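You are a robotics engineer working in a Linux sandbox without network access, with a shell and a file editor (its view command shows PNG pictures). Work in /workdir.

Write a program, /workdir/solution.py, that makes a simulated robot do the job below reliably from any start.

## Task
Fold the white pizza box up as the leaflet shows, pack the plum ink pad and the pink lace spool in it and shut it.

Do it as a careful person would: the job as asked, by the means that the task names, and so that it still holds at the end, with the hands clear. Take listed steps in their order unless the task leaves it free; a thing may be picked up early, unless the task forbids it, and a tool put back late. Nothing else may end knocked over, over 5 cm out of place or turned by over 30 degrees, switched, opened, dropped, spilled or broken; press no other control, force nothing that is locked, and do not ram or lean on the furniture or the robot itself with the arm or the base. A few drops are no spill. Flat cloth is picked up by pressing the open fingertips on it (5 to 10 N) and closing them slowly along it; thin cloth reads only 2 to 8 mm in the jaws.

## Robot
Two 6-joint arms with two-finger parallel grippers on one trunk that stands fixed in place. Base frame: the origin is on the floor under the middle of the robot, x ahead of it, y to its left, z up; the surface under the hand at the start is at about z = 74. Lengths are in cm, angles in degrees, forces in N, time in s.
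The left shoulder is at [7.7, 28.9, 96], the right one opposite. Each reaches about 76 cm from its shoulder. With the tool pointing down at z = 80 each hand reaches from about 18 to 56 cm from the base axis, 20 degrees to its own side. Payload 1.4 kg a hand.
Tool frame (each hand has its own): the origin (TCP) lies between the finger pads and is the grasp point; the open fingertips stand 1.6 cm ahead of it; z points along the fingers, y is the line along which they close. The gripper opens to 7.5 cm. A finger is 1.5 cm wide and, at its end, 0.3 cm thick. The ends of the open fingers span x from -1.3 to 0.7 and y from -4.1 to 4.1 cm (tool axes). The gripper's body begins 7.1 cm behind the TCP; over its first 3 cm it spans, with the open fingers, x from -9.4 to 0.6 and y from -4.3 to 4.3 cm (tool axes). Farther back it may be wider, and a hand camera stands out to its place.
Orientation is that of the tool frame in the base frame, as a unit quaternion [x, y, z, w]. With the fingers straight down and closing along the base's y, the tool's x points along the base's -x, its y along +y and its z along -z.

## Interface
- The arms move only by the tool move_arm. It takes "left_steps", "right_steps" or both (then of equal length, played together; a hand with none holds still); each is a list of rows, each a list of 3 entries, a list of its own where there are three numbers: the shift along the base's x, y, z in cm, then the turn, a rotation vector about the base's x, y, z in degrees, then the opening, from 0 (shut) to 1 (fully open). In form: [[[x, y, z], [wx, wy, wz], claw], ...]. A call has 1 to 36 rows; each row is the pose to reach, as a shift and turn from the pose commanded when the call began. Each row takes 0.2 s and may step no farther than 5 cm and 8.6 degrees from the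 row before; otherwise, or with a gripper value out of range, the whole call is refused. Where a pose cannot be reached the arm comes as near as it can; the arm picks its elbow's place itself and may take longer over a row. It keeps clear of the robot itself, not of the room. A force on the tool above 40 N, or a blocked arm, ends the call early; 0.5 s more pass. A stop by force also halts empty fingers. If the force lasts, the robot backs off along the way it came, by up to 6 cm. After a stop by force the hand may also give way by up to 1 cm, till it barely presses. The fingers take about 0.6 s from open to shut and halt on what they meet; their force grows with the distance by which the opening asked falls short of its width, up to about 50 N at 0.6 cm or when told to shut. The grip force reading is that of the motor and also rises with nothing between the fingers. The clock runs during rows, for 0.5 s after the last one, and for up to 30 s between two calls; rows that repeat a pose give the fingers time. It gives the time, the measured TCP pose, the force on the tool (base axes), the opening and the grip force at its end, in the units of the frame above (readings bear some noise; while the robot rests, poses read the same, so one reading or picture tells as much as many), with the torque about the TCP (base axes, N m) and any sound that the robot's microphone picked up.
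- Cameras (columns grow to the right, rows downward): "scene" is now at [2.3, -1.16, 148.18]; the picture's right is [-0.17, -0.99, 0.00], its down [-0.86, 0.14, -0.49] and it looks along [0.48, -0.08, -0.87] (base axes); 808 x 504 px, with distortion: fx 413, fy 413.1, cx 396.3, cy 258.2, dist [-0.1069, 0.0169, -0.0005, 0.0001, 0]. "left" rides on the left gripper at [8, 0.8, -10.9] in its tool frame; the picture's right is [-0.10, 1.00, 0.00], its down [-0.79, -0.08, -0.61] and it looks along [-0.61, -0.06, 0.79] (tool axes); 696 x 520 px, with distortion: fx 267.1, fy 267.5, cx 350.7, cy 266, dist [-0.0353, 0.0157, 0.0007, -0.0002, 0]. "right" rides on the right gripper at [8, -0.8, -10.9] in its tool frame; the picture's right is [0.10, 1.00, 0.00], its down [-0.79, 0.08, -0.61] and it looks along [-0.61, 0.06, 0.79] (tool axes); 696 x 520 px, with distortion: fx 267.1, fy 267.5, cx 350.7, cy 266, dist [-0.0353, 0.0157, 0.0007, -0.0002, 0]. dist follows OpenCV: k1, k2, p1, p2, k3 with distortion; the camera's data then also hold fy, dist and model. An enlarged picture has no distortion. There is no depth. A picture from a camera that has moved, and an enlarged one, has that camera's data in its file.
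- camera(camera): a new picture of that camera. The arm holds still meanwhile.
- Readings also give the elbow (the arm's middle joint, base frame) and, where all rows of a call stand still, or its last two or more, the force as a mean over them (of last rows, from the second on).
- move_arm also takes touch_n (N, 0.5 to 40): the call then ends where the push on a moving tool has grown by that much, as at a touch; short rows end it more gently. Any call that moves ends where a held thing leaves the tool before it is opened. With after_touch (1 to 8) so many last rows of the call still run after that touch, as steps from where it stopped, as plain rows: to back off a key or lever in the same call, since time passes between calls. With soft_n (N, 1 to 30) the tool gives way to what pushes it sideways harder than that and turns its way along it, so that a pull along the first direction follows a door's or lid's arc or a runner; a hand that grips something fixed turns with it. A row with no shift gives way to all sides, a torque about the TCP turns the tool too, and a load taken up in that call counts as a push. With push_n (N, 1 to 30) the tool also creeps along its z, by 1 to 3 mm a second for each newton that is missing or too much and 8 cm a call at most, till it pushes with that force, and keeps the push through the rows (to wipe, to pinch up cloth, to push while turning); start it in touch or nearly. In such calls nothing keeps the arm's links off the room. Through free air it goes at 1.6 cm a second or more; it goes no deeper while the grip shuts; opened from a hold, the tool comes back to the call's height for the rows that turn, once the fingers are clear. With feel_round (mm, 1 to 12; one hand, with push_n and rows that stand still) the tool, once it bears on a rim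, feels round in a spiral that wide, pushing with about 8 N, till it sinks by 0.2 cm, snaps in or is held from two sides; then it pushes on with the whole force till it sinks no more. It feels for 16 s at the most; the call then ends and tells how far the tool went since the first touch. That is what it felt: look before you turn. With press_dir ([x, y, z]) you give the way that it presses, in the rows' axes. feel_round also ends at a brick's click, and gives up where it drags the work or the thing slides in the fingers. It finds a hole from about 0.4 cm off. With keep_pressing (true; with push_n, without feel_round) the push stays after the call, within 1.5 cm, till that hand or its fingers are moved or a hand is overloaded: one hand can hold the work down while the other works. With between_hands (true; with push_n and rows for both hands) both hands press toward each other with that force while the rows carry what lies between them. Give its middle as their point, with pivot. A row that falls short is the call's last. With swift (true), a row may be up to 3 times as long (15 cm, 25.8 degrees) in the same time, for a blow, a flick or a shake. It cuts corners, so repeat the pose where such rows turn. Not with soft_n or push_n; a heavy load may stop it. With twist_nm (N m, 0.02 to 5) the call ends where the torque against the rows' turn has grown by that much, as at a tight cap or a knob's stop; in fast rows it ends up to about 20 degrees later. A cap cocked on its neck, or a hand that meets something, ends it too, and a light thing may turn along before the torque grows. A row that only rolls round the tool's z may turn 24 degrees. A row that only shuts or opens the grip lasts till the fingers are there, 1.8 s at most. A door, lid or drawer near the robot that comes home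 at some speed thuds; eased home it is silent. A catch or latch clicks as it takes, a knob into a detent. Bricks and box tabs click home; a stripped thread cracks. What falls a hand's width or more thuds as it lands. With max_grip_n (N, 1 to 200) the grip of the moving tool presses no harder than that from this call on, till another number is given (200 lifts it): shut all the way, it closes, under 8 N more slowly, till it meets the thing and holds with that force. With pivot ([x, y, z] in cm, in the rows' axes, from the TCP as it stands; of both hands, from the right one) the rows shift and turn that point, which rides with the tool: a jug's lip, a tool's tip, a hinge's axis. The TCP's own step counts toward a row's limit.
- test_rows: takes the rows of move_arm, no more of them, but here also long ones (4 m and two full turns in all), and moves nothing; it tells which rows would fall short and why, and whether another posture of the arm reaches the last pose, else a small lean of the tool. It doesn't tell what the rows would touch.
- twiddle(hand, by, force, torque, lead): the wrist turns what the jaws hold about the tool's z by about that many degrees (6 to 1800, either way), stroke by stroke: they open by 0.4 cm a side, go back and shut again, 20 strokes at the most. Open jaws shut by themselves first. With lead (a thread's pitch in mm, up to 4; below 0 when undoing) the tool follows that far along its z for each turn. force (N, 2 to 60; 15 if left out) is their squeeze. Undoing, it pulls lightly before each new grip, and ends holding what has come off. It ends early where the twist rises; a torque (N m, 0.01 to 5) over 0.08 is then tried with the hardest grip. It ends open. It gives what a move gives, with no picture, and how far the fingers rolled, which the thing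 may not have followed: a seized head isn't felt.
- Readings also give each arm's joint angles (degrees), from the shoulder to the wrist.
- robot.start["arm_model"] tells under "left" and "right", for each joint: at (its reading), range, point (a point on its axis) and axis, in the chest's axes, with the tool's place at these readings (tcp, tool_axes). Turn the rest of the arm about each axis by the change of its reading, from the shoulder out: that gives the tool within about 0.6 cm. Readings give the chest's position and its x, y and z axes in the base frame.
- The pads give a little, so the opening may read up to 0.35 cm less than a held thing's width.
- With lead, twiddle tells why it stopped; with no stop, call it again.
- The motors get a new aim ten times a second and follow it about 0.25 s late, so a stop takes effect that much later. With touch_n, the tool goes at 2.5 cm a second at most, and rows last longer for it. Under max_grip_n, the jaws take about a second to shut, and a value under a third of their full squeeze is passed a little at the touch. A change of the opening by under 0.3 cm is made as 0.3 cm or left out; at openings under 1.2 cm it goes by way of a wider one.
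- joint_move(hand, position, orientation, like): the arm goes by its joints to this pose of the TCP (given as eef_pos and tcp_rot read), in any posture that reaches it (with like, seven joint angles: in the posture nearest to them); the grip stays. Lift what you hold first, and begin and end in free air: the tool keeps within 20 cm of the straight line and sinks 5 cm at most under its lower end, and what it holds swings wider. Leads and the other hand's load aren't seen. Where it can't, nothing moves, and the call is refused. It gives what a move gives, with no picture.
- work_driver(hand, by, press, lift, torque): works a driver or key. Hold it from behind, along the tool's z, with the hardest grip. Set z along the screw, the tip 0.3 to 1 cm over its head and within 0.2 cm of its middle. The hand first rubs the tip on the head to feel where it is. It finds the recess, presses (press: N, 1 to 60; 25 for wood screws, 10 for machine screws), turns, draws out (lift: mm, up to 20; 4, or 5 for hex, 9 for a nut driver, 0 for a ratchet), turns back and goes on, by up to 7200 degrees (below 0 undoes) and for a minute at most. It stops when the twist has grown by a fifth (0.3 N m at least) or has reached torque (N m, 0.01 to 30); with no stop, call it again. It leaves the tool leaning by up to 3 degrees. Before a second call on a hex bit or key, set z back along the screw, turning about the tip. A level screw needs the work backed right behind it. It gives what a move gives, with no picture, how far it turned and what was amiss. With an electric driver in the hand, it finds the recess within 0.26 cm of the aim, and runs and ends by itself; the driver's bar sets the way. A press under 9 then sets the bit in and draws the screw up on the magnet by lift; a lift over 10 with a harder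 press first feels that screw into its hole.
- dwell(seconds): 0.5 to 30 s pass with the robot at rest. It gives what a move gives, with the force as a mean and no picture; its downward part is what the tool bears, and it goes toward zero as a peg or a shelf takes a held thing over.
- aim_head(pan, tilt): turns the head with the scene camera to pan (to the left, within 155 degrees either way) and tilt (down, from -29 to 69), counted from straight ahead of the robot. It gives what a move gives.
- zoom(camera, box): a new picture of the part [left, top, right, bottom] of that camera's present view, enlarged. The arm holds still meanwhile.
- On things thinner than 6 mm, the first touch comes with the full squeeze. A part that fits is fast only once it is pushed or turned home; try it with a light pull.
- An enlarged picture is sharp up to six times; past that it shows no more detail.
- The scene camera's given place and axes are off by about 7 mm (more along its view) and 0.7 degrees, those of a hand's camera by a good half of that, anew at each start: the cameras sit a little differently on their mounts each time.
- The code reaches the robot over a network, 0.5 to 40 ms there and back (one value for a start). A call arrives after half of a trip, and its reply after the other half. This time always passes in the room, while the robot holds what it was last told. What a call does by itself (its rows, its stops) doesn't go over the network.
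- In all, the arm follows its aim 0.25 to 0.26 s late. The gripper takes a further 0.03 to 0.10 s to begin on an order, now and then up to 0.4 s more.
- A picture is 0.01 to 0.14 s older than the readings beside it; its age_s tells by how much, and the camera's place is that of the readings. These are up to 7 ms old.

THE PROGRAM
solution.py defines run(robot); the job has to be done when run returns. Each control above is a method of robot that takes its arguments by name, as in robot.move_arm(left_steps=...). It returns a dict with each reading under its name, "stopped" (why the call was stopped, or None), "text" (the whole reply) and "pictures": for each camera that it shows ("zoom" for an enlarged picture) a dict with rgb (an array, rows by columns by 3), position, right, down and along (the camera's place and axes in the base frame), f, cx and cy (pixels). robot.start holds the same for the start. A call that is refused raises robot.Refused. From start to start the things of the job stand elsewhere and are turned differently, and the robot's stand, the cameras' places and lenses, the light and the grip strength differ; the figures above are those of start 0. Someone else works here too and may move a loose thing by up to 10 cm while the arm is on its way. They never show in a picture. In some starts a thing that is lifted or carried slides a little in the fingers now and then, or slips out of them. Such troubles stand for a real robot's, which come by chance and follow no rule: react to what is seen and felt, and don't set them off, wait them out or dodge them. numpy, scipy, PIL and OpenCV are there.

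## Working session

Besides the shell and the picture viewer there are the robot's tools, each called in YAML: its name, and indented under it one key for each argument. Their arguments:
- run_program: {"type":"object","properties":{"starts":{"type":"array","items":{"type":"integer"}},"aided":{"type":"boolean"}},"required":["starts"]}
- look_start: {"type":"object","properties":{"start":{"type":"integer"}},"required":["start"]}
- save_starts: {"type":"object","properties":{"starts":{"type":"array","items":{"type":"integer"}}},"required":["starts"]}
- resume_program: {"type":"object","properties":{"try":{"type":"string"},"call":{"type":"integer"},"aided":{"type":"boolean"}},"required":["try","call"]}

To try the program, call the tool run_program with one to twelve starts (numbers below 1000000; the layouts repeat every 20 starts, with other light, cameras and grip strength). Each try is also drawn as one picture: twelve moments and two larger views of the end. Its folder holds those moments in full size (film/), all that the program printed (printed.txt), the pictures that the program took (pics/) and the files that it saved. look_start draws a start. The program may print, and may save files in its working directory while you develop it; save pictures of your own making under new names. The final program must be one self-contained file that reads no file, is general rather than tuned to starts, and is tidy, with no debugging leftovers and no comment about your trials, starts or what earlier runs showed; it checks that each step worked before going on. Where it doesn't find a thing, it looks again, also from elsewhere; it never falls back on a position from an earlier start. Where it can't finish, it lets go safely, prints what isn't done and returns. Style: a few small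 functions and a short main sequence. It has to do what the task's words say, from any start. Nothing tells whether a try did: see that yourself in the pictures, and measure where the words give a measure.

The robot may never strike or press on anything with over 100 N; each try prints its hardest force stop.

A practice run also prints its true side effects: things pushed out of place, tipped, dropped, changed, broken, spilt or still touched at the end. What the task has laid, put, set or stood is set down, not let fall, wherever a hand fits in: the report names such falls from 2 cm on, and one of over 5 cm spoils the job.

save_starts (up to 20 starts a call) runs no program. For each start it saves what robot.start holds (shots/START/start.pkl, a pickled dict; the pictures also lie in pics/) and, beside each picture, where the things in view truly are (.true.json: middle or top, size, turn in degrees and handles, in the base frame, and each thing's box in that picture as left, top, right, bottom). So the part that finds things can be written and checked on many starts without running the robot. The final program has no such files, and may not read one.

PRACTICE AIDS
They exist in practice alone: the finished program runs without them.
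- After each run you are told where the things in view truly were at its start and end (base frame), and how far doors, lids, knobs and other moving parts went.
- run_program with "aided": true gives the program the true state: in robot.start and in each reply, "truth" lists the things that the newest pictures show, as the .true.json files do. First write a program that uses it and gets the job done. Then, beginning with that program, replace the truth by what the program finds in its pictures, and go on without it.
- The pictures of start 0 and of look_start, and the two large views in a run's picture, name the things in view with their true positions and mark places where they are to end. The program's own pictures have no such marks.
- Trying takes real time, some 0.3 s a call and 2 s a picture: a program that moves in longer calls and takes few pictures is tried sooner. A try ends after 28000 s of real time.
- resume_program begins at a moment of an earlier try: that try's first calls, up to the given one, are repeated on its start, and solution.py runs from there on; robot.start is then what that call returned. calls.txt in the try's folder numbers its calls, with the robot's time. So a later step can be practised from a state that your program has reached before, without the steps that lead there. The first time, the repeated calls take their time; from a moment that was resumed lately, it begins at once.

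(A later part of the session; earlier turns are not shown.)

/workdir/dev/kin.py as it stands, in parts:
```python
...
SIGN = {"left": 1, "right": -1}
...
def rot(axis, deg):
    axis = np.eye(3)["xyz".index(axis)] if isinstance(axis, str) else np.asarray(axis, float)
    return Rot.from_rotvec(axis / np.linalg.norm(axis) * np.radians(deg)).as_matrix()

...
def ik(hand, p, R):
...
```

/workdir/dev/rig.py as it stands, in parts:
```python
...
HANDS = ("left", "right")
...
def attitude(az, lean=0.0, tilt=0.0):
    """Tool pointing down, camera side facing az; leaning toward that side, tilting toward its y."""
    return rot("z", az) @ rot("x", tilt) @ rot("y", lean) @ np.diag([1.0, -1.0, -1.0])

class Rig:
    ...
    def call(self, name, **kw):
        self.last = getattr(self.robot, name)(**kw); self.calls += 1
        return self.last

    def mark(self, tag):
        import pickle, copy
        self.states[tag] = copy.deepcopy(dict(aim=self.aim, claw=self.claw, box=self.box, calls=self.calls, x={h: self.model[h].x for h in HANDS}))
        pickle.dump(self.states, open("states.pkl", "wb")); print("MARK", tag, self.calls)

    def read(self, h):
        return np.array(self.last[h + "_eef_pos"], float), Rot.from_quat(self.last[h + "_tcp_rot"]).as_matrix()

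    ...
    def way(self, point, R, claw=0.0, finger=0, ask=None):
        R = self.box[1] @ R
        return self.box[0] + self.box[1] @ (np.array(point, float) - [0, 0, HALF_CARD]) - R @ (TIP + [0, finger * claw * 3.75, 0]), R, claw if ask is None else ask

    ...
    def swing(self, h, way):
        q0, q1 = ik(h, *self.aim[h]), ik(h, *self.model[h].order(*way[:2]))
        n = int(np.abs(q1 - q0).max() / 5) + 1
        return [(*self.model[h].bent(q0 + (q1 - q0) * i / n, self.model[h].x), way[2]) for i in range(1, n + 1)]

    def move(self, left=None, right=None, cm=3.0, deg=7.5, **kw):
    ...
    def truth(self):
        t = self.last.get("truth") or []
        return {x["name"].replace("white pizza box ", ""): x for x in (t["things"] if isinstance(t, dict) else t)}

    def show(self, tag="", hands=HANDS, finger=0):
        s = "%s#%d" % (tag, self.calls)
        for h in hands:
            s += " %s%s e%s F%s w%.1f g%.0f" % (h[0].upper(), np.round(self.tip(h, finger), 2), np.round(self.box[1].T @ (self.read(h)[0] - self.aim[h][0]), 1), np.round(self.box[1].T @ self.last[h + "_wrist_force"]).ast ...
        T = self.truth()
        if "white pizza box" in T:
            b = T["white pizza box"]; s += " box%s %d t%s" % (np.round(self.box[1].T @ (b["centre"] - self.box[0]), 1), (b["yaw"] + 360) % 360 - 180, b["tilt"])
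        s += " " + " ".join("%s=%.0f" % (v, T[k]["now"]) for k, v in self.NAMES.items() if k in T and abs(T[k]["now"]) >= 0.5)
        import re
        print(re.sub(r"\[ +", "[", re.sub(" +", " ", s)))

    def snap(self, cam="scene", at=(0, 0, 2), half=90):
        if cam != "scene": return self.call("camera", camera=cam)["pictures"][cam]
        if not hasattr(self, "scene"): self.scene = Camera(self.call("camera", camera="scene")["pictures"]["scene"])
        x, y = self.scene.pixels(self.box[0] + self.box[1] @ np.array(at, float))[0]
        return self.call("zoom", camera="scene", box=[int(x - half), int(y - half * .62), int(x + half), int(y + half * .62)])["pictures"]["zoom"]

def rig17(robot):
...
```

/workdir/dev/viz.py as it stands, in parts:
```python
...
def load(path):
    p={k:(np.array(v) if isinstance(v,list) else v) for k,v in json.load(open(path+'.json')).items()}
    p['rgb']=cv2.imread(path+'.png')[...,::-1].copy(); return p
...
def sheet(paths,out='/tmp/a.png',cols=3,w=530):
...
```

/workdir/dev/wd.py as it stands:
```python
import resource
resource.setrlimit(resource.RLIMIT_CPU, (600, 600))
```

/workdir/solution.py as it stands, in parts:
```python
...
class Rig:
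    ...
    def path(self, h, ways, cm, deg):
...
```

```bash
cd /workdir
cat > dev/e7.py <<'E'
def run(robot):
    g = rig17(robot)
    def pinch_roll(h, s, v, lean, deep, stops):
        az = 90 * SIGN[h]; t = s * SIGN[h]   # t: sign of tilt that leans outward; outer finger = t
        A = lambda a: attitude(az, lean, t * a)
        W = lambda u, w, a, wid, ask=None: g.way((s * u, v, w), A(a), wid / 7.5, -t, None if ask is None else ask / 7.5)
        u0 = 6.4
        g.move(**{h: g.swing(h, W(u0, 8, 2, 7.5)) + [W(u0, 1.2, 2, 7.5)]})
        g.move(**{h: [W(u0, -deep, 2, 7.5)]}, cm=.4); g.show("down", [h], -t)
        g.move(**{h: [W(u0, -deep, 2, 7.05, 7.0)] * 2 + [W(u0, -deep, 2, 7.05, 6.65)] * 2}); g.show("squeeze", [h], -t); g.show("outer", [h], t)
        rows = []
        for th in range(5, 56, 5):
            u = u0 + 0.15 + th / 55 * 1.5
            x, y = 8.65 + 4.8 * np.cos(np.radians(th)) - u, 4.8 * np.sin(np.radians(th))
            rows.append(W(u, -deep, 2 - np.degrees(np.arctan2(y, x)), np.hypot(x, y), np.hypot(x, y) - 0.3))
            if th in stops:
                g.move(**{h: rows}); rows = []; g.show(f"roll {th}", [h], -t)
        g.call("zoom", camera=h, box=[200, 150, 500, 350])
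        g.move(**{h: [W(7, 0, -35, 7.5)] * 3 + [W(u0, 5, -20, 7.5), W(7, 8, 0, 7.5)]}); g.show("off", [])
        g.move(**{h: g.swing(h, g.way((0, 30 * SIGN[h], 16), attitude(90 * SIGN[h], 25)))})
    pinch_roll("left", 1, 2, 20, 1.0, (10, 20, 35, 55))
    pinch_roll("right", -1, -2, 5, 0.7, (10, 20, 35, 55))
    g.mark("rolled")
E
timeout 120 python3 dev/mk.py e7.py 006_start17 ready
```

```text
resume call 4Traceback (most recent call last):
  File "/workdir/dev/mk.py", line 34, in <module>
    with contextlib.redirect_stdout(io.StringIO()): G['run'](f)
                                                    ~~~~~~~~^^^
  File "<string>", line 386, in run
  File "<string>", line 381, in pinch_roll
  File "<string>", line 309, in move
  File "<string>", line 296, in path
  File "<string>", line 207, in order
  File "<string>", line 201, in true
  File "<string>", line 193, in bent
TypeError: 'NoneType' object is not subscriptable
```

```bash
cd /workdir; sed -n 381p solution.py; python3 - <<'E'
import sys; sys.path.insert(0,'/workdir/dev')
from kin import *
np.set_printoptions(precision=0,suppress=True)
def attitude(az, lean=0.0, tilt=0.0): return rot("z", az) @ rot("x", tilt) @ rot("y", lean) @ np.diag([1.0, -1.0, -1.0])
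for lean in (5,10,20):
  for t in (0,20,35,45):
    print(lean,t,ik('right',[27,3,76],attitude(-92,lean,t)))
E
```

```text
                g.move(**{h: rows}); rows = []; g.show(f"roll {th}", [h], -t)
5 0 [ 60.  44.  94.  37.  88. -28.]
5 20 [ 67.  40. 106.  22. 107. -24.]
5 35 [ 73.  41. 111.  11. 122. -22.]
5 45 [ 76.  43. 114.   5. 132. -21.]
10 0 [ 59.  41. 101.  30.  85. -29.]
10 20 [ 66.  37. 112.  14. 104. -26.]
10 35 [ 72.  38. 118.   3. 120. -25.]
10 45 [ 76.  41. 120.  -5. 130. -26.]
20 0 [ 56.  35. 112.  16.  80. -30.]
20 20 [ 65.  32. 123.  -2.  99. -29.]
20 35 [ 71.  34. 129. -15. 114. -31.]
20 45 [ 74.  37. 131. -25. 124. -33.]
```

```bash
cd /workdir; sed -i 's/pinch_roll("right", -1, -2, 5, 0.7/pinch_roll("right", -1, -5, 10, 0.7/' dev/e7.py; timeout 120 python3 dev/mk.py e7.py 006_start17 ready
```

```text
resume call 4
dry ok, rows 126 worst margins {'left': (8.2, [-18.0, 9.0, 107.0, 65.0, 65.0, -110.0]), 'right': (2.7, [43.0, 72.0, 54.0, 85.0, 49.0, -52.0])}
```

resume_program:
  try: "006_start17"
  call: 4
  aided: true

```text
start 17: the program ran to its end; ended at 43 s after 20 calls; force stops 0; side effects: none; picture: runs/014_start17/film.png
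truly, at the start (base frame, cm): white pizza box middle [36.2, 5.1, 74.1], turned 178.0 degrees; plum ink pad middle [47.3, 34.3, 74.8], turned -69.0 degrees; white pizza box inside top [36.2, 4.9, 74.3], turned 178.0 degrees; pink lace spool middle [47.8, -30.7, 74.9], turned -83.0 degrees; white pizza box wall top middle [36.7, 18.2, 74.1], turned to -0.0 degrees (shut 90.0, open 0.0); white pizza box front wall middle [36.6, 15.4, 74.1], turned to -0.0 degrees (shut 90.0, open 0.0); white pizza box inner wall middle [36.8, 20.9, 74.1], turned to 0.0 degrees (shut 90.0, open 0.0); white pizza box lid middle [35.5, -15.0, 74.1], turned to 0.0 degrees (shut 90.0, open 0.0); white pizza box back wall middle [35.8, -5.2, 74.1], turned to -0.0 degrees (shut 90.0, open 0.0); white pizza box right lid wing middle [25.4, -14.9, 74.1], turned to 0.0 degrees (shut 90.0, open 0.0); white pizza box right back ear middle [24.8, -4.8, 74.1], turned to 0.0 degrees (shut 90.0, open 0.0); white pizza box right front ear middle [25.5, 16.0, 74.1], turned to -0.0 degrees (shut 90.0, open 0.0); white pizza box left front ear middle [47.6, 15.2, 74.1], turned to -0.0 degrees (shut 90.0, open 0.0); white pizza box lid flap middle [35.1, -24.3, 74.1], turned to 0.0 degrees (shut 90.0, open 0.0); white pizza box left lid wing middle [45.5, -15.7, 74.1], turned to 0.0 degrees (shut 90.0, open 0.0); white pizza box left back ear middle [46.9, -5.6, 74.1], turned to 0.0 degrees (shut 90.0, open 0.0)
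truly, at the end (base frame, cm): white pizza box middle [36.1, 4.2, 74.2], turned 177.0 degrees; plum ink pad middle [47.3, 34.3, 74.8], turned -69.0 degrees; white pizza box inside top [36.1, 4.1, 74.3], turned 177.0 degrees; pink lace spool middle [47.8, -30.7, 74.9], turned -83.0 degrees; white pizza box lid flap middle [34.7, -25.2, 74.1], turned to 0.0 degrees (shut 90.0, open 0.0); white pizza box lid middle [35.2, -15.9, 74.1], turned to 0.0 degrees (shut 90.0, open 0.0); white pizza box left lid wing middle [45.2, -16.7, 74.2], turned to 0.0 degrees (shut 90.0, open 0.0); white pizza box right lid wing middle [25.1, -15.7, 74.2], turned to 0.0 degrees (shut 90.0, open 0.0); white pizza box inner wall middle [36.9, 20.0, 74.2], turned to 0.0 degrees (shut 90.0, open 0.0); white pizza box wall top middle [36.8, 17.3, 74.2], turned to 0.0 degrees (shut 90.0, open 0.0); white pizza box back wall middle [35.6, -6.1, 74.2], turned to -0.0 degrees (shut 90.0, open 0.0); white pizza box front wall middle [36.6, 14.5, 74.2], turned to 0.0 degrees (shut 90.0, open 0.0); white pizza box left back ear middle [46.7, -6.6, 74.2], turned to 0.0 degrees (shut 90.0, open 0.0); white pizza box right back ear middle [24.6, -5.5, 74.2], turned to 0.1 degrees (shut 90.0, open 0.0); white pizza box right front ear middle [25.6, 15.2, 74.2], turned to 0.0 degrees (shut 90.0, open 0.0); white pizza box left front ear middle [47.7, 14.2, 74.2], turned to -0.0 degrees (shut 90.0, open 0.0)
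truly, parts that move: white pizza box wall top turns from 90 (shut) to 0 (open) degrees: -0 at the start, -0 to -0 on the way, 0 at the end; white pizza box front wall turns from 90 (shut) to 0 (open) degrees: -0 at the start, -0 to -0 on the way, 0 at the end; white pizza box inner wall turns from 90 (shut) to 0 (open) degrees: 0 at the start, 0 to 0 on the way, 0 at the end; white pizza box lid turns from 90 (shut) to 0 (open) degrees: 0 at the start, 0 to 0 on the way, 0 at the end; white pizza box back wall turns from 90 (shut) to 0 (open) degrees: -0 at the start, -0 to -0 on the way, -0 at the end; white pizza box right lid wing turns from 90 (shut) to 0 (open) degrees: 0 at the start, 0 to 0 on the way, 0 at the end; white pizza box right back ear turns from 90 (shut) to 0 (open) degrees: 0 at the start, 0 to 0.1 on the way, 0.1 at the end; white pizza box right front ear turns from 90 (shut) to 0 (open) degrees: -0 at the start, -0 to 0.1 on the way, 0 at the end
down#6 L[6.39 1.95 -0.01] e[-0. -0.1 1. ] F[-4 3 18] w7.5 g0 box[0. 0. -0.] -2 t0 
squeeze#7 L[6.74 1.83 -0.01] e[0.2 -0.1 1. ] F[2 3 18] w6.8 g10 box[0.2 0. -0. ] -2 t0 
outer#7 L[13.55 1.85 -0.26] e[0.2 -0.1 1. ] F[2 3 18] w6.8 g10 box[0.2 0. -0. ] -2 t0 
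roll 10#8 L[6.93 1.82 -0.01] e[0.1 -0.1 1. ] F[2 3 20] w6.5 g8 box[0.1 0. -0. ] -2 t0 far=10
roll 20#9 L[7.25 1.86 0. ] e[0. -0.1 0.9] F[-1 3 22] w6.0 g0 box[0.1 0. -0. ] -2 t0 
roll 35#10 L[7.73 1.88 -0.02] e[0.1 -0.1 1. ] F[-7 4 21] w5.6 g0 box[0.6 -0.3 0.1] -2 t0 
roll 55#11 L[9.03 1.27 0.24] e[0.7 -0.5 1.3] F[0 -1 6] w5.0 g0 box[1.9 -0.6 -0. ] -3 t0 
off#13 box[1.4 -0.5 0.1] -2 t0 
down#16 R[-6.58 -4.99 0.18] e[-0.1 0. 0.9] F[-7 -3 25] w7.5 g0 box[1.4 -0.5 -0. ] -2 t0 
squeeze#17 R[-6.58 -4.99 0.15] e[0.1 0. 0.8] F[-7 -2 22] w6.6 g0 box[1.4 -0.5 -0. ] -2 t0 
outer#17 R[-13.14 -4.99 -0.16] e[0.1 0. 0.8] F[-7 -2 22] w6.6 g0 box[1.4 -0.5 -0. ] -2 t0 
roll 10#18 R[-6.61 -4.96 0.19] e[0.4 0.1 0.8] F[-3 -2 20] w6.2 g0 box[1.4 -0.4 -0. ] -2 t0 
roll 20#19 R[-6.71 -4.91 0.22] e[0.5 0.1 0.8] F[-1 0 19] w5.9 g0 box[1.4 -0.4 -0. ] -2 t0 
roll 35#20 R[-6.89 -4.85 0.27] e[0.7 0.2 0.9] F[4 -1 18] w5.6 g0 box[1.4 -0.4 -0. ] -2 t0 
roll 55#21 R[-8.55 -5.02 0.44] e[-0.3 0. 1. ] F[-1 -2 8] w4.8 g0 box[-0.4 -0.8 -0. ] -3 t0 
off#23 box[-0.1 -0.9 0.1] -3 t0 
MARK rolled 24
```

```bash
cd /workdir
cat > dev/e8.py <<'E'
def run(robot):
    g = rig17(robot)
    RL, RR = attitude(180, 15, 5), attitude(-90, 35)
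    W = lambda v, w, R=RL, c=.6: g.way((10.7, v, w), R, c, 1)
    g.move(left=g.swing("left", W(15, 8)) + [W(15, 1.5)], right=[g.way((2, -6.5, 8), RR, 1), g.way((2, -6.5, 1.5), RR, 1)])
    g.move(right=[g.way((2, -6.5, -0.6), RR, 1)], left=[W(14.6, 0.1)], cm=.4); g.show("hold", HANDS, 1)
    g.move(left=[W(12.0, 0.0)], cm=.2); g.show(f"in", ["left"], 1)
    arc = lambda a: W(7.58 + 5.95 * np.cos(np.radians(a)) - 1.5, 5.9 * np.sin(np.radians(a)) - max(0, a - 30) * .03)
    g.move(left=[arc(a) for a in (5, 10, 20, 30, 45, 60)], cm=.3); g.show("arc 60", ["left"], 1)
    g.move(left=[W(14.5, 4)]); g.show("back", [])
    g.move(left=[W(14.5, 2.5), W(11.8, 2.5), W(10.5, 3.3), W(7.0, 4.2)], cm=.7); g.show("to 90", ["left"], 1)
    g.move(left=[W(13.5, 4)]); g.show("back", [])
    g.move(left=[W(4.7, 4.2)], cm=1); g.show("to 120", ["left"], 1)
    g.move(left=[W(12.5, 4)]); g.show("back", [])
    g.move(left=[W(4.7, 4.2)], cm=1); g.call("dwell", seconds=8); g.show("to 120, 8 s", ["left"], 1)
    g.move(left=[W(12.5, 4)]); g.show("back", [])
    g.mark("ear")
    R2 = attitude(90, 25, 0)
    P = lambda u, w: g.way((u, 7.0, w), R2, 1, 1)
    g.move(left=[W(12.5, 9), P(15, 9), P(15, 2.6), P(14, 2.6)]); g.show("ready", ["left"], 1)
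    for k, u in enumerate((13, 12, 11, 10, 9, 8, 7, 6)):
        g.move(left=[P(u, 2.6 + .25 * k)] * 3, cm=.5); g.show(f"push {u}", ["left"], 1)
    g.snap(half=70, at=(10, 5, 2))
    for u in (8, 10, 12, 15):
        g.move(left=[P(u, 4.3)] * 3, cm=.5); g.show(f"ease {u}", ["left"], 1)
E
timeout 120 python3 dev/mk.py e8.py 006_start17 ready
```

```text
resume call 4
dry ok, rows 240 worst margins {'left': (13.2, [-16.0, 10.0, 107.0, 63.0, 66.0, -105.0]), 'right': (32.5, [8.0, 7.0, 113.0, 56.0, 63.0, -78.0])}
```

resume_program:
  try: "006_start17"
  call: 4
  aided: true

```text
start 17: the program ran to its end; ended at 70 s after 27 calls; force stops 0; side effects: kit box is still touched; picture: runs/015_start17/film.png
truly, at the start (base frame, cm): white pizza box middle [36.2, 5.1, 74.1], turned 178.0 degrees; plum ink pad middle [47.3, 34.3, 74.8], turned -69.0 degrees; white pizza box inside top [36.2, 4.9, 74.3], turned 178.0 degrees; pink lace spool middle [47.8, -30.7, 74.9], turned -83.0 degrees; white pizza box wall top middle [36.7, 18.2, 74.1], turned to -0.0 degrees (shut 90.0, open 0.0); white pizza box front wall middle [36.6, 15.4, 74.1], turned to -0.0 degrees (shut 90.0, open 0.0); white pizza box inner wall middle [36.8, 20.9, 74.1], turned to 0.0 degrees (shut 90.0, open 0.0); white pizza box lid middle [35.5, -15.0, 74.1], turned to 0.0 degrees (shut 90.0, open 0.0); white pizza box back wall middle [35.8, -5.2, 74.1], turned to -0.0 degrees (shut 90.0, open 0.0); white pizza box right lid wing middle [25.4, -14.9, 74.1], turned to 0.0 degrees (shut 90.0, open 0.0); white pizza box right back ear middle [24.8, -4.8, 74.1], turned to 0.0 degrees (shut 90.0, open 0.0); white pizza box right front ear middle [25.5, 16.0, 74.1],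 turned to -0.0 degrees (shut 90.0, open 0.0); white pizza box left front ear middle [47.6, 15.2, 74.1], turned to -0.0 degrees (shut 90.0, open 0.0); white pizza box lid flap middle [35.1, -24.3, 74.1], turned to 0.0 degrees (shut 90.0, open 0.0); white pizza box left lid wing middle [45.5, -15.7, 74.1], turned to 0.0 degrees (shut 90.0, open 0.0); white pizza box left back ear middle [46.9, -5.6, 74.1], turned to 0.0 degrees (shut 90.0, open 0.0)
truly, at the end (base frame, cm): white pizza box middle [36.6, 5.8, 74.1], turned 178.0 degrees; plum ink pad middle [47.3, 34.3, 74.8], turned -69.0 degrees; white pizza box inside top [36.6, 5.6, 74.3], turned 178.0 degrees; pink lace spool middle [47.8, -30.7, 74.9], turned -83.0 degrees; white pizza box back wall middle [36.2, -4.6, 74.2], turned to 0.0 degrees (shut 90.0, open 0.0); white pizza box left front ear middle [48.0, 15.7, 75.1], turned to 18.8 degrees (shut 90.0, open 0.0); white pizza box left side middle [47.6, 5.3, 74.2], turned to 0.0 degrees (shut 90.0, open 0.0); white pizza box left back ear middle [47.2, -4.9, 74.2], turned to 0.0 degrees (shut 90.0, open 0.0); white pizza box front wall middle [37.0, 16.1, 74.2], turned to 0.0 degrees (shut 90.0, open 0.0); white pizza box lid middle [35.8, -14.4, 74.2], turned to -0.0 degrees (shut 90.0, open 0.0); white pizza box right back ear middle [25.2, -4.1, 74.2], turned to 0.0 degrees (shut 90.0, open 0.0); white pizza box wall top middle [37.1, 18.8, 74.2], turned to -0.0 degrees (shut 90.0, open 0.0); white pizza box right side middle [25.5, 6.2, 74.2], turned to 0.0 degrees (shut 90.0, open 0.0); white pizza box inner wall middle [37.2, 21.5, 74.2], turned to -0.0 degrees (shut 90.0, open 0.0); white pizza box left lid wing middle [45.9, -15.0, 74.2], turned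 to -0.0 degrees (shut 90.0, open 0.0); white pizza box right lid wing middle [25.8, -14.3, 74.2], turned to -0.0 degrees (shut 90.0, open 0.0)
truly, parts that move: white pizza box wall top turns from 90 (shut) to 0 (open) degrees: -0 at the start, -0 to -0 on the way, -0 at the end; white pizza box front wall turns from 90 (shut) to 0 (open) degrees: -0 at the start, -0 to -0 on the way, 0 at the end; white pizza box inner wall turns from 90 (shut) to 0 (open) degrees: 0 at the start, 0 to 0 on the way, -0 at the end; white pizza box lid turns from 90 (shut) to 0 (open) degrees: 0 at the start, 0 to 0 on the way, -0 at the end; white pizza box back wall turns from 90 (shut) to 0 (open) degrees: -0 at the start, -0 to -0 on the way, 0 at the end; white pizza box right lid wing turns from 90 (shut) to 0 (open) degrees: 0 at the start, 0 to 0 on the way, -0 at the end; white pizza box right back ear turns from 90 (shut) to 0 (open) degrees: 0 at the start, 0 to 0 on the way, 0 at the end; white pizza box right front ear turns from 90 (shut) to 0 (open) degrees: -0 at the start, -0 to -0 on the way, -0 at the end
hold#6 L[10.69 14.6 0.3 ] e[-0. -0. 0.2] F[-1 1 1] w4.5 g0 R[-1.84 -6.35 0.2 ] e[-0.1 0.1 0.8] F[-4 -5 21] w7.5 g0 box[0.1 0.2 -0. ] -2 t0 
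in#7 L[10.62 13.34 0.15] e[-0.1 1.3 -0.1] F[-3 6 6] w4.5 g1 box[0.2 0.2 -0. ] -2 t0 fFe=1
arc 60#8 L[10.61 11.42 4.39] e[-0.1 2.2 -0.2] F[-2 8 5] w4.6 g4 box[0.2 0.2 -0. ] -2 t0 fFe=46
back#9 box[0.2 0.2 -0. ] -2 t0 fFe=19
to 90#10 L[10.85 6.99 4.27] e[0.1 -0. 0.1] F[-6 2 1] w4.5 g0 box[0.2 0.3 -0. ] -2 t0 fFe=19
back#11 box[0.2 0.3 -0. ] -2 t0 fFe=19
to 120#12 L[10.91 4.62 4.29] e[0.2 -0.1 0.1] F[-3 2 1] w4.5 g0 box[0.3 0.4 -0. ] -2 t0 fFe=19
back#13 box[0.3 0.4 -0. ] -2 t0 fFe=19
to 120, 8 s#15 L[10.64 4.58 4.28] e[-0.1 -0.1 0.1] F[-3 2 1] w4.5 g0 box[0.3 0.5 -0. ] -2 t0 fFe=19
back#16 box[0.3 0.5 -0. ] -2 t0 fFe=19
MARK ear 16
ready#17 L[14.06 7.13 2.39] e[0.1 0.1 -0.2] F[6 -1 -2] w7.5 g0 box[0.3 0.5 -0. ] -2 t0 fFe=19
push 13#18 L[12.97 6.98 2.51] e[-0. -0. -0.1] F[5 -1 -1] w7.5 g0 box[0.3 0.5 -0. ] -2 t0 fFe=19
push 12#19 L[11.91 7.04 2.65] e[-0.1 0. -0.2] F[4 -1 -2] w7.5 g0 box[0.3 0.5 -0. ] -2 t0 fFe=19
push 11#20 L[10.93 6.89 2.97] e[-0.1 -0.1 -0.1] F[4 -1 -2] w7.5 g0 box[0.3 0.6 -0. ] -2 t0 fFe=19
push 10#21 L[9.88 6.94 3.25] e[-0.1 -0.1 -0.1] F[4 0 -1] w7.5 g0 box[0.4 0.6 -0. ] -2 t0 fFe=19
push 9#22 L[8.92 6.96 3.53] e[-0.1 -0. -0.1] F[3 -1 -1] w7.5 g0 box[0.4 0.6 -0. ] -2 t0 fFe=19
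push 8#23 L[7.96 7.11 3.7 ] e[-0. 0.1 -0.1] F[4 -1 -2] w7.5 g0 box[0.4 0.6 -0. ] -2 t0 fFe=19
push 7#24 L[6.92 6.91 3.99] e[-0.1 -0.1 -0.1] F[3 0 -1] w7.5 g0 box[0.4 0.6 -0. ] -2 t0 fFe=19
push 6#25 L[5.92 6.99 4.16] e[-0.1 0. -0.2] F[3 -1 -2] w7.5 g0 box[0.4 0.6 -0. ] -2 t0 fFe=19
ease 8#28 L[8.1 6.94 4.33] e[0.1 -0. 0. ] F[-4 1 0] w7.5 g0 box[0.4 0.6 -0. ] -2 t0 fFe=19
ease 10#29 L[10.06 6.96 4.36] e[0.1 -0. 0.1] F[-3 1 0] w7.5 g0 box[0.4 0.6 -0. ] -2 t0 fFe=19
ease 12#30 L[12.04 7.01 4.36] e[0. 0. 0.1] F[-4 0 0] w7.5 g0 box[0.4 0.6 -0. ] -2 t0 fFe=19
ease 15#31 L[15.09 6.95 4.44] e[0.1 -0.1 0.1] F[-4 1 0] w7.5 g0 box[0.4 0.7 -0. ] -2 t0 fFe=19
```

```bash
cd /workdir
python3 - <<'E'
s=open('/workdir/dev/rig.py').read()
s=s.replace('''    def show(self,''','''    def angle(self, short):
        name = [k for k, v in self.NAMES.items() if v == short][0]
        self.known = getattr(self, "known", {})
        T = self.truth()
        if name in T: self.known[short] = T[name]["now"]
        return self.known.get(short, 0.0)

    def track(self):
        T = self.truth()
        if "white pizza box" in T and "centre" in T["white pizza box"]:
            b = T["white pizza box"]; self.box = (np.array([*b["centre"][:2], 74.14]), rot("z", b["yaw"] + 180))

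    def show(self,''')
open('/workdir/dev/rig.py','w').write(s)
E
cat runs/015_start17/calls.txt | head -20 | cut -c1-150
cat > dev/e9.py <<'E'
def run(robot):
    g = rig17(robot); g.track()
    RL = attitude(180, 15, 5)
    W = lambda v, w, R=RL, c=.6: g.way((10.7, v, w), R, c, 1)
    cs = lambda a: (np.cos(np.radians(a)), np.sin(np.radians(a)))
    g.move(left=[W(15, 4), W(15, 1.2)])
    arc = lambda a, d: W(7.58 + 5.95 * cs(a)[0] - d, 5.95 * cs(a)[1] - 0.8)
    g.move(left=[arc(19, 1.2)] + [arc(a, 1.2) for a in (30, 45, 60)] + [arc(75, .6)], cm=.5); g.show("arc 75", ["left"], 1)
    g.move(left=[W(14.5, 4)]); g.show("back", [])
    g.move(left=[W(14.5, 3.5), arc(g.angle("fFe"), 1), W(7.0, 4.9)], cm=.7); g.show("to 90", ["left"], 1)
    g.move(left=[W(13.5, 4)]); g.show("back", [])
    g.move(left=[W(4.7, 4.2)], cm=1); g.show("to 120", ["left"], 1)
    g.move(left=[W(12.5, 4)]); g.show("back", [])
    g.move(left=[W(4.7, 4.2)], cm=1); g.call("dwell", seconds=8); g.show("to 120, 8 s", ["left"], 1)
    g.move(left=[W(12.5, 4)]); g.show("back", [])
    g.mark("ear"); g.track()
    R2 = attitude(90, 25, 0)
    P = lambda u, w: g.way((u, 7.0, w), R2, 1, 1)
    g.move(left=[W(12.5, 9), P(15, 9), P(15, 2.6), P(14, 2.6)]); g.show("ready", ["left"], 1)
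    for k, u in enumerate((13, 12, 11, 10, 9, 8, 7, 6)):
        g.move(left=[P(u, 2.6 + .25 * k)] * 3, cm=.5); g.show(f"push {u}", ["left"], 1)
    g.snap(half=70, at=(10, 5, 2))
    for u in (8, 10, 12, 15):
        g.move(left=[P(u, 4.3)] * 3, cm=.5); g.show(f"ease {u}", ["left"], 1)
E
timeout 120 python3 dev/mk.py e9.py 015_start17 ear
```

```text
1 6.0 s move_arm
2 7.0 s aim_head
3 7.1 s camera
4 7.1 s zoom
5 13.3 s move_arm
6 15.0 s move_arm
7 18.6 s move_arm
8 23.5 s move_arm
9 24.4 s move_arm
10 28.4 s move_arm
11 29.5 s move_arm
12 32.0 s move_arm
13 33.2 s move_arm
14 35.5 s move_arm
15 44.0 s dwell
16 45.1 s move_arm
17 49.2 s move_arm
18 50.8 s move_arm
19 52.3 s move_arm
20 53.8 s move_arm
resume call 16
dry ok, rows 162 worst margins {'left': (47.6, [20.0, 33.0, 90.0, 40.0, 64.0, -68.0]), 'right': (99,)}
```

resume_program:
  try: "015_start17"
  call: 16
  aided: true

```text
start 17: the program ran to its end; ended at 97 s after 25 calls; force stops 0; side effects: kit box is still touched; picture: runs/016_start17/film.png
truly, at the start (base frame, cm): white pizza box middle [36.2, 5.1, 74.1], turned 178.0 degrees; plum ink pad middle [47.3, 34.3, 74.8], turned -69.0 degrees; white pizza box inside top [36.2, 4.9, 74.3], turned 178.0 degrees; pink lace spool middle [47.8, -30.7, 74.9], turned -83.0 degrees; white pizza box wall top middle [36.7, 18.2, 74.1], turned to -0.0 degrees (shut 90.0, open 0.0); white pizza box front wall middle [36.6, 15.4, 74.1], turned to -0.0 degrees (shut 90.0, open 0.0); white pizza box inner wall middle [36.8, 20.9, 74.1], turned to 0.0 degrees (shut 90.0, open 0.0); white pizza box lid middle [35.5, -15.0, 74.1], turned to 0.0 degrees (shut 90.0, open 0.0); white pizza box back wall middle [35.8, -5.2, 74.1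], turned to -0.0 degrees (shut 90.0, open 0.0); white pizza box right lid wing middle [25.4, -14.9, 74.1], turned to 0.0 degrees (shut 90.0, open 0.0); white pizza box right back ear middle [24.8, -4.8, 74.1], turned to 0.0 degrees (shut 90.0, open 0.0); white pizza box right front ear middle [25.5, 16.0, 74.1], turned to -0.0 degrees (shut 90.0, open 0.0); white pizza box left front ear middle [47.6, 15.2, 74.1], turned to -0.0 degrees (shut 90.0, open 0.0); white pizza box lid flap middle [35.1, -24.3, 74.1], turned to 0.0 degrees (shut 90.0, open 0.0); white pizza box left lid wing middle [45.5, -15.7, 74.1], turned to 0.0 degrees (shut 90.0, open 0.0); white pizza box left back ear middle [46.9, -5.6, 74.1], turned to 0.0 degrees (shut 90.0, open 0.0)
truly, at the end (base frame, cm): white pizza box middle [36.6, 5.9, 74.1], turned 178.0 degrees; plum ink pad middle [47.3, 34.3, 74.8], turned -69.0 degrees; white pizza box inside top [36.6, 5.7, 74.3], turned 178.0 degrees; pink lace spool middle [47.8, -30.7, 74.9], turned -83.0 degrees; white pizza box left front ear middle [48.0, 13.9, 76.9], turned to 72.7 degrees (shut 90.0, open 0.0); white pizza box back wall middle [36.2, -4.4, 74.2], turned to 0.0 degrees (shut 90.0, open 0.0); white pizza box left side middle [47.7, 5.5, 74.2], turned to 0.0 degrees (shut 90.0, open 0.0); white pizza box left back ear middle [47.3, -4.8, 74.2], turned to 0.0 degrees (shut 90.0, open 0.0); white pizza box front wall middle [37.0, 16.2, 74.2], turned to -0.0 degrees (shut 90.0, open 0.0); white pizza box lid middle [35.9, -14.2, 74.2], turned to -0.0 degrees (shut 90.0, open 0.0); white pizza box right back ear middle [25.2, -4.0, 74.2], turned to 0.0 degrees (shut 90.0, open 0.0); white pizza box wall top middle [37.1, 18.9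, 74.2], turned to -0.0 degrees (shut 90.0, open 0.0); white pizza box right side middle [25.6, 6.3, 74.2], turned to 0.0 degrees (shut 90.0, open 0.0); white pizza box inner wall middle [37.2, 21.6, 74.2], turned to -0.0 degrees (shut 90.0, open 0.0); white pizza box left lid wing middle [45.9, -14.9, 74.2], turned to -0.0 degrees (shut 90.0, open 0.0); white pizza box right lid wing middle [25.8, -14.2, 74.2], turned to -0.0 degrees (shut 90.0, open 0.0)
truly, parts that move: white pizza box wall top turns from 90 (shut) to 0 (open) degrees: -0 at the start, -0 to -0 on the way, -0 at the end; white pizza box front wall turns from 90 (shut) to 0 (open) degrees: -0 at the start, -0 to -0 on the way, -0 at the end; white pizza box inner wall turns from 90 (shut) to 0 (open) degrees: 0 at the start, 0 to 0 on the way, -0 at the end; white pizza box lid turns from 90 (shut) to 0 (open) degrees: 0 at the start, 0 to 0 on the way, -0 at the end; white pizza box back wall turns from 90 (shut) to 0 (open) degrees: -0 at the start, -0 to -0 on the way, 0 at the end; white pizza box right lid wing turns from 90 (shut) to 0 (open) degrees: 0 at the start, 0 to 0 on the way, -0 at the end; white pizza box right back ear turns from 90 (shut) to 0 (open) degrees: 0 at the start, 0 to 0 on the way, 0 at the end; white pizza box right front ear turns from 90 (shut) to 0 (open) degrees: -0 at the start, -0 to -0 on the way, -0 at the end
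arc 75#18 L[10.78 8.81 4.83] e[0.1 0.3 -0.2] F[-2 2 -2] w4.5 g0 box[0. 0. -0.] -2 t0 fFe=76
back#19 box[0. 0. -0.] -2 t0 fFe=36
to 90#20 L[10.72 7.26 4.95] e[0. 0.2 0. ] F[-6 3 1] w4.5 g0 box[0.1 0.1 -0. ] -2 t0 fFe=93
back#21 box[0.1 0.1 -0. ] -2 t0 fFe=44
to 120#22 L[10.81 5.03 4.36] e[0.1 0.3 0.1] F[-4 4 0] w4.5 g0 box[0.1 0.1 -0. ] -2 t0 fFe=121
back#23 box[0.1 0.1 -0. ] -2 t0 fFe=60
to 120, 8 s#25 L[10.69 4.87 4.28] e[-0. 0.2 0.1] F[-3 1 0] w4.5 g0 box[0.1 0.1 -0. ] -2 t0 fFe=124
back#26 box[0.1 0.2 -0. ] -2 t0 fFe=73
MARK ear 26
ready#27 L[13.89 7.15 2.3 ] e[-0.1 0.2 -0.3] F[7 -1 -1] w7.5 g0 box[0. 0. -0.] -2 t0 fFe=73
push 13#28 L[12.92 7.12 2.39] e[-0.1 0.1 -0.2] F[4 -1 -2] w7.5 g0 box[0. 0. -0.] -2 t0 fFe=73
push 12#29 L[11.85 7. 2.69] e[-0.1 0. -0.2] F[2 1 -2] w7.5 g0 box[0. 0. -0.] -2 t0 fFe=73
push 11#30 L[10.82 6.92 2.92] e[-0.2 -0.1 -0.2] F[4 0 -1] w7.5 g0 box[0. 0. -0.] -2 t0 fFe=73
push 10#31 L[9.9 6.96 3.25] e[-0.1 -0. -0.1] F[5 -1 0] w7.5 g0 box[0. 0. -0.] -2 t0 fFe=73
push 9#32 L[8.82 6.97 3.54] e[-0.2 -0. -0.1] F[4 1 -1] w7.5 g0 box[0. 0. -0.] -2 t0 fFe=73
push 8#33 L[7.88 6.98 3.74] e[-0.1 -0. -0.1] F[4 0 -2] w7.5 g0 box[0. 0. -0.] -2 t0 fFe=73
push 7#34 L[6.94 6.92 3.9 ] e[-0. -0. -0.2] F[4 -1 -1] w7.5 g0 box[0. 0. -0.] -2 t0 fFe=73
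push 6#35 L[5.93 7.01 4.24] e[-0.1 0. -0.1] F[4 0 -1] w7.5 g0 box[0. 0. -0.] -2 t0 fFe=73
ease 8#38 L[7.9 7.04 4.45] e[-0.1 0.1 0.1] F[-4 1 0] w7.5 g0 box[0. 0. -0.] -2 t0 fFe=73
ease 10#39 L[10.1 7. 4.41] e[0.1 -0. 0.1] F[-4 0 1] w7.5 g0 box[-0. 0.1 -0. ] -2 t0 fFe=73
ease 12#40 L[11.98 6.88 4.36] e[-0. -0.1 0.1] F[-4 0 1] w7.5 g0 box[-0. 0.1 -0. ] -2 t0 fFe=73
ease 15#41 L[15.1 7.13 4.4 ] e[0.1 0.1 0.1] F[-5 1 2] w7.5 g0 box[-0. 0.1 -0. ] -2 t0 fFe=73
```

```bash
cd /workdir
cat > dev/e10.py <<'E'
def run(robot):
    g = rig17(robot)
    RL, RR = attitude(90, 25, 5), attitude(-90, 30)
    W = lambda u, w, R=RL, c=.6: g.way((u, 3, w), R, c, 1)
    cs = lambda a: (np.cos(np.radians(a)), np.sin(np.radians(a)))
    g.move(left=g.swing("left", W(15, 8)) + [W(15, 1.5)], right=[g.way((-2, -2, 8), RR), g.way((-2, -2, 1.5), RR)])
    g.move(right=[g.way((-2, -2, -0.6), RR)], left=[W(14.4, 0.0)], cm=.4); g.show("hold", HANDS, 1)
    g.mark("held")
    g.move(left=[W(11.6, -0.05)], cm=.2); g.show(f"in", ["left"], 1)
    g.call("zoom", camera="left", box=[330, 180, 480, 290])
    arc = lambda a, d=1.85, low=0: W(8.65 + 4.8 * cs(a)[0] - d, 4.8 * cs(a)[1] - low)
    for a in (6, 12, 18, 25, 35, 50, 65):
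        g.move(left=[arc(a)], cm=.3); g.show(f"arc {a}", ["left"], 1)
        if a in (12, 25): g.call("zoom", camera="left", box=[330, 180, 480, 290])
    g.move(left=[W(14.5, 4)]); g.show("back", HANDS)
    g.mark("lifted")
E
timeout 120 python3 dev/mk.py e10.py 006_start17 ready
```

```text
resume call 4
dry ok, rows 92 worst margins {'left': (12.7, [-13.0, 13.0, 104.0, 63.0, 65.0, -105.0]), 'right': (32.6, [9.0, 6.0, 114.0, 55.0, 64.0, -77.0])}
```

resume_program:
  try: "006_start17"
  call: 4
  aided: true

```text
start 17: the program ran to its end; ended at 25 s after 14 calls; force stops 0; side effects: kit box is still touched; picture: runs/017_start17/film.png
truly, at the start (base frame, cm): white pizza box middle [36.2, 5.1, 74.1], turned 178.0 degrees; plum ink pad middle [47.3, 34.3, 74.8], turned -69.0 degrees; white pizza box inside top [36.2, 4.9, 74.3], turned 178.0 degrees; pink lace spool middle [47.8, -30.7, 74.9], turned -83.0 degrees; white pizza box wall top middle [36.7, 18.2, 74.1], turned to -0.0 degrees (shut 90.0, open 0.0); white pizza box front wall middle [36.6, 15.4, 74.1], turned to -0.0 degrees (shut 90.0, open 0.0); white pizza box inner wall middle [36.8, 20.9, 74.1], turned to 0.0 degrees (shut 90.0, open 0.0); white pizza box lid middle [35.5, -15.0, 74.1], turned to 0.0 degrees (shut 90.0, open 0.0); white pizza box back wall middle [35.8, -5.2, 74.1], turned to -0.0 degrees (shut 90.0, open 0.0); white pizza box right lid wing middle [25.4, -14.9, 74.1], turned to 0.0 degrees (shut 90.0, open 0.0); white pizza box right back ear middle [24.8, -4.8, 74.1], turned to 0.0 degrees (shut 90.0, open 0.0); white pizza box right front ear middle [25.5, 16.0, 74.1], turned to -0.0 degrees (shut 90.0, open 0.0); white pizza box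 left front ear middle [47.6, 15.2, 74.1], turned to -0.0 degrees (shut 90.0, open 0.0); white pizza box lid flap middle [35.1, -24.3, 74.1], turned to 0.0 degrees (shut 90.0, open 0.0); white pizza box left lid wing middle [45.5, -15.7, 74.1], turned to 0.0 degrees (shut 90.0, open 0.0); white pizza box left back ear middle [46.9, -5.6, 74.1], turned to 0.0 degrees (shut 90.0, open 0.0)
truly, at the end (base frame, cm): white pizza box middle [36.2, 5.2, 74.1], turned 178.0 degrees; plum ink pad middle [47.3, 34.3, 74.8], turned -69.0 degrees; white pizza box inside top [36.2, 5.0, 74.3], turned 178.0 degrees; pink lace spool middle [47.8, -30.7, 74.9], turned -83.0 degrees; white pizza box left side middle [47.3, 4.8, 74.1], turned to 0.0 degrees (shut 90.0, open 0.0); white pizza box back wall middle [35.8, -5.2, 74.1], turned to 0.0 degrees (shut 90.0, open 0.0); white pizza box right side middle [25.2, 5.6, 74.1], turned to 0.0 degrees (shut 90.0, open 0.0); white pizza box left front ear middle [47.6, 15.2, 74.2], turned to 0.0 degrees (shut 90.0, open 0.0); white pizza box right back ear middle [24.8, -4.7, 74.1], turned to 0.0 degrees (shut 90.0, open 0.0); white pizza box front wall middle [36.6, 15.5, 74.2], turned to -0.0 degrees (shut 90.0, open 0.0); white pizza box left back ear middle [46.9, -5.5, 74.2], turned to 0.0 degrees (shut 90.0, open 0.0); white pizza box wall top middle [36.7, 18.2, 74.2], turned to -0.0 degrees (shut 90.0, open 0.0); white pizza box right front ear middle [25.6, 16.0, 74.2], turned to -0.0 degrees (shut 90.0, open 0.0); white pizza box inner wall middle [36.8, 20.9, 74.2], turned to -0.0 degrees (shut 90.0, open 0.0); white pizza box lid middle [35.5, -15.0, 74.2], turned to -0.0 degrees (shut 90.0, open 0.0); white pizza box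 right lid wing middle [25.4, -14.9, 74.2], turned to 0.0 degrees (shut 90.0, open 0.0)
truly, parts that move: white pizza box wall top turns from 90 (shut) to 0 (open) degrees: -0 at the start, -0 to -0 on the way, -0 at the end; white pizza box front wall turns from 90 (shut) to 0 (open) degrees: -0 at the start, -0 to -0 on the way, -0 at the end; white pizza box inner wall turns from 90 (shut) to 0 (open) degrees: 0 at the start, 0 to 0 on the way, -0 at the end; white pizza box lid turns from 90 (shut) to 0 (open) degrees: 0 at the start, 0 to 0 on the way, -0 at the end; white pizza box back wall turns from 90 (shut) to 0 (open) degrees: -0 at the start, -0 to -0 on the way, 0 at the end; white pizza box right lid wing turns from 90 (shut) to 0 (open) degrees: 0 at the start, 0 to 0 on the way, 0 at the end; white pizza box right back ear turns from 90 (shut) to 0 (open) degrees: 0 at the start, 0 to 0 on the way, 0 at the end; white pizza box right front ear turns from 90 (shut) to 0 (open) degrees: -0 at the start, -0 to -0 on the way, -0 at the end
hold#6 L[14.56 3.12 0.08] e[0.2 0.1 0.1] F[4 0 2] w4.5 g0 R[-2.28 -1.9 0.18] e[-0.2 0.1 0.8] F[-5 -7 20] w0.0 g44 box[0. 0. -0.] -2 t0 
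MARK held 6
in#7 L[13.27 2.82 0.23] e[1.6 -0.1 0.3] F[9 1 1] w4.5 g0 box[0. 0. -0.] -2 t0 far=1
arc 6#9 L[12.21 2.99 0.41] e[0.6 0. -0.1] F[0 0 0] w4.5 g0 box[0. 0. -0.] -2 t0 
arc 12#10 L[11.6 3.19 0.82] e[0.1 0.2 -0.2] F[2 -1 -3] w4.5 g0 box[0. 0. -0.] -2 t0 
arc 18#12 L[11.47 3.1 1.36] e[0.1 0.1 -0.1] F[4 -1 -2] w4.5 g0 box[0. 0. -0.] -2 t0 
arc 25#13 L[11.26 3.08 1.85] e[0.1 0.1 -0.2] F[5 -2 -2] w4.5 g0 box[0. 0. -0.] -2 t0 
arc 35#15 L[10.93 3.08 2.56] e[0.2 0.1 -0.2] F[5 -1 -2] w4.5 g0 box[0. 0. -0.] -2 t0 
STOPPED None ['left hand out of reach, approached as far as the arm can: row 3 (row 3: the arm would meet the other arm; short by 0.5 cm and 0.0 degrees)']
arc 50#16 L[10.64 3.12 2.86] e[0. 0. 0.] F[4 -1 -2] w4.5 g0 box[0. 0. -0.] -2 t0 
STOPPED None ['left hand out of reach, approached as far as the arm can: row 2 (row 2: the arm would meet the other arm; short by 0.6 cm and 0.0 degrees)']
arc 65#17 L[10.64 3.12 2.86] e[0. 0. 0.] F[4 -1 0] w4.5 g0 box[-0. 0.1 -0. ] -2 t0 
back#18 L[12.25 2.68 4.53] e[-0. -0.3 0.4] F[-6 2 0] w4.5 g0 R[-2.27 -1.86 0.19] e[-0.2 0.1 0.8] F[-3 -7 19] w0.0 g44 box[-0. 0.1 -0. ] -2 t0 
MARK lifted 18
```

```bash
cd /workdir; python3 -c "
import sys,glob; sys.path.insert(0,'dev')
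from viz import *
sheet(sorted(glob.glob('runs/017_start17/pics/*zoom.png'))[1:2]+sorted(glob.glob('runs/017_start17/film/*'))[-3:-2],cols=2,w=800)"; ls runs/017_start17/film
```

```text
00_0s.png
01_0s.png
02_6s.png
03_6s.png
04_12s.png
05_12s.png
06_17s.png
07_17s.png
08_23s.png
09_23s.png
10_25s.png
11_25s.png
```

View /tmp/a.png

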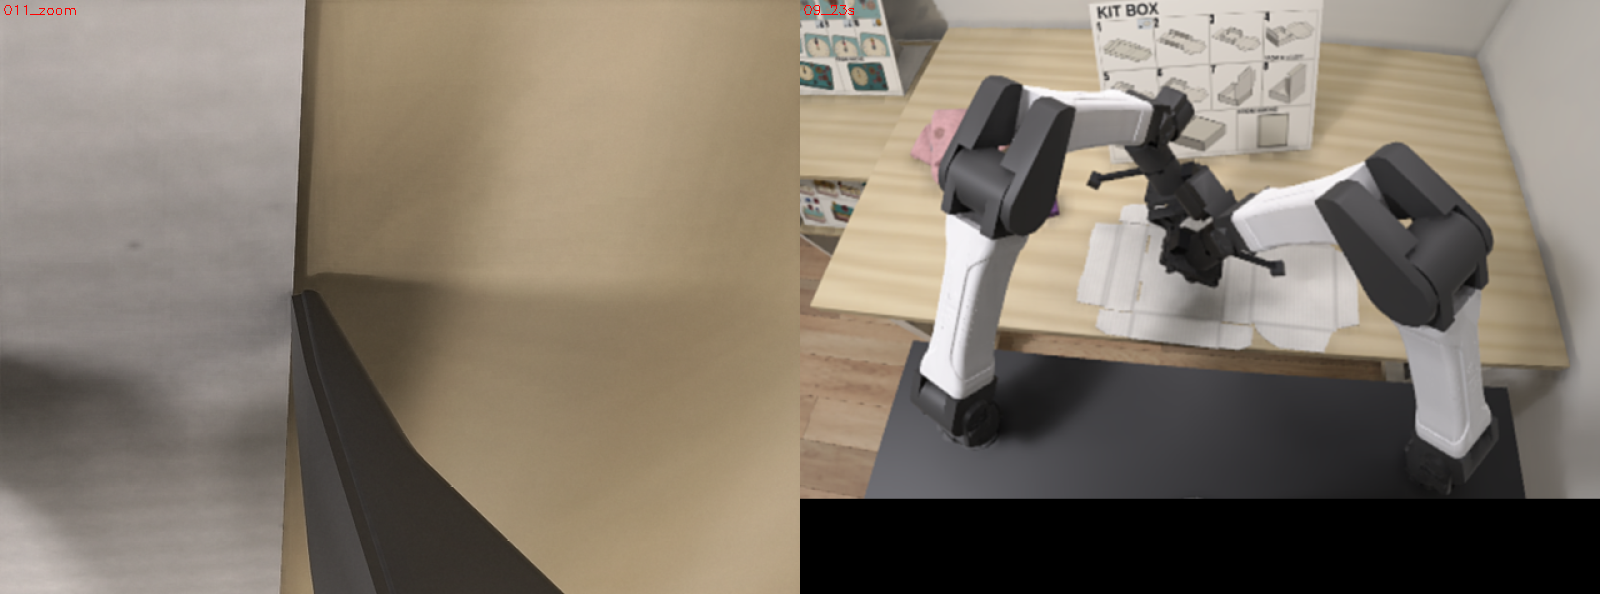

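```bash
cd /workdir; python3 - <<'E'
s=open('/workdir/dev/rig.py').read()
s=s.replace('''        self.last = getattr(self.robot, name)(**kw); self.calls += 1
''','''        self.last = getattr(self.robot, name)(**kw); self.calls += 1
        self.log = getattr(self, "log", [])
        self.log.append((name, dict(self.aim), {k: v for k, v in self.last.items() if k != "pictures"}))
''')
s=s.replace('''pickle.dump(self.states, open("states.pkl", "wb"));''','''pickle.dump(self.states, open("states.pkl", "wb")); pickle.dump(getattr(self, "log", []), open("log.pkl", "wb"));''')
open('/workdir/dev/rig.py','w').write(s)
E
cat > dev/e10.py <<'E'
def run(robot):
    g = rig17(robot)
    RL, RR = attitude(90, 25, 5), attitude(-90, 30)
    W = lambda u, w, R=RL, c=.6: g.way((u, 3, w), R, c, 1)
    cs = lambda a: (np.cos(np.radians(a)), np.sin(np.radians(a)))
    g.move(left=g.swing("left", W(15, 8)) + [W(15, 1.5)], right=[g.way((-4, -4, 8), RR), g.way((-4, -4, 1.5), RR)])
    g.move(right=[g.way((-4, -4, -0.7), RR)], left=[W(13.9, -0.3)], cm=.4); g.show("hold", HANDS, 1)
    g.mark("held")
    g.move(left=[W(12.8, -0.3), W(11.6, -0.65)], cm=.2); g.show(f"in", ["left"], 1)
    g.call("zoom", camera="left", box=[330, 180, 480, 290])
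    arc = lambda a, d=1.85, low=0.4: W(8.65 + 4.8 * cs(a)[0] - d, 4.8 * cs(a)[1] - low)
    for a in (6, 12, 18, 25, 35, 50, 65):
        g.move(left=[arc(a)], cm=.3); g.show(f"arc {a}", ["left"], 1)
        if a in (12, 25): g.call("zoom", camera="left", box=[330, 180, 480, 290])
    g.move(left=[W(14.5, 5)]); g.show("back", HANDS)
    g.mark("lifted")
    for d in ((2, 0), (0, 2), (-2, 0), (0, -2)):
        g.move(right=[g.way((-4 + d[0], -4 + d[1], -0.7), RR)], left=[g.way((3 + d[0], 24 + d[1], 3), RL), g.way((3 + d[0], 24 + d[1], -0.6), RL)] if d == (2, 0) else [g.way((3 + d[0], 24 + d[1], -0.6), RL)], cm=1.5)
    g.mark("end")
E
timeout 120 python3 dev/mk.py e10.py 006_start17 ready
```

```text
resume call 4
dry ok, rows 145 worst margins {'left': (12.7, [-13.0, 13.0, 104.0, 63.0, 65.0, -105.0]), 'right': (32.5, [8.0, 6.0, 115.0, 56.0, 64.0, -78.0])}
```

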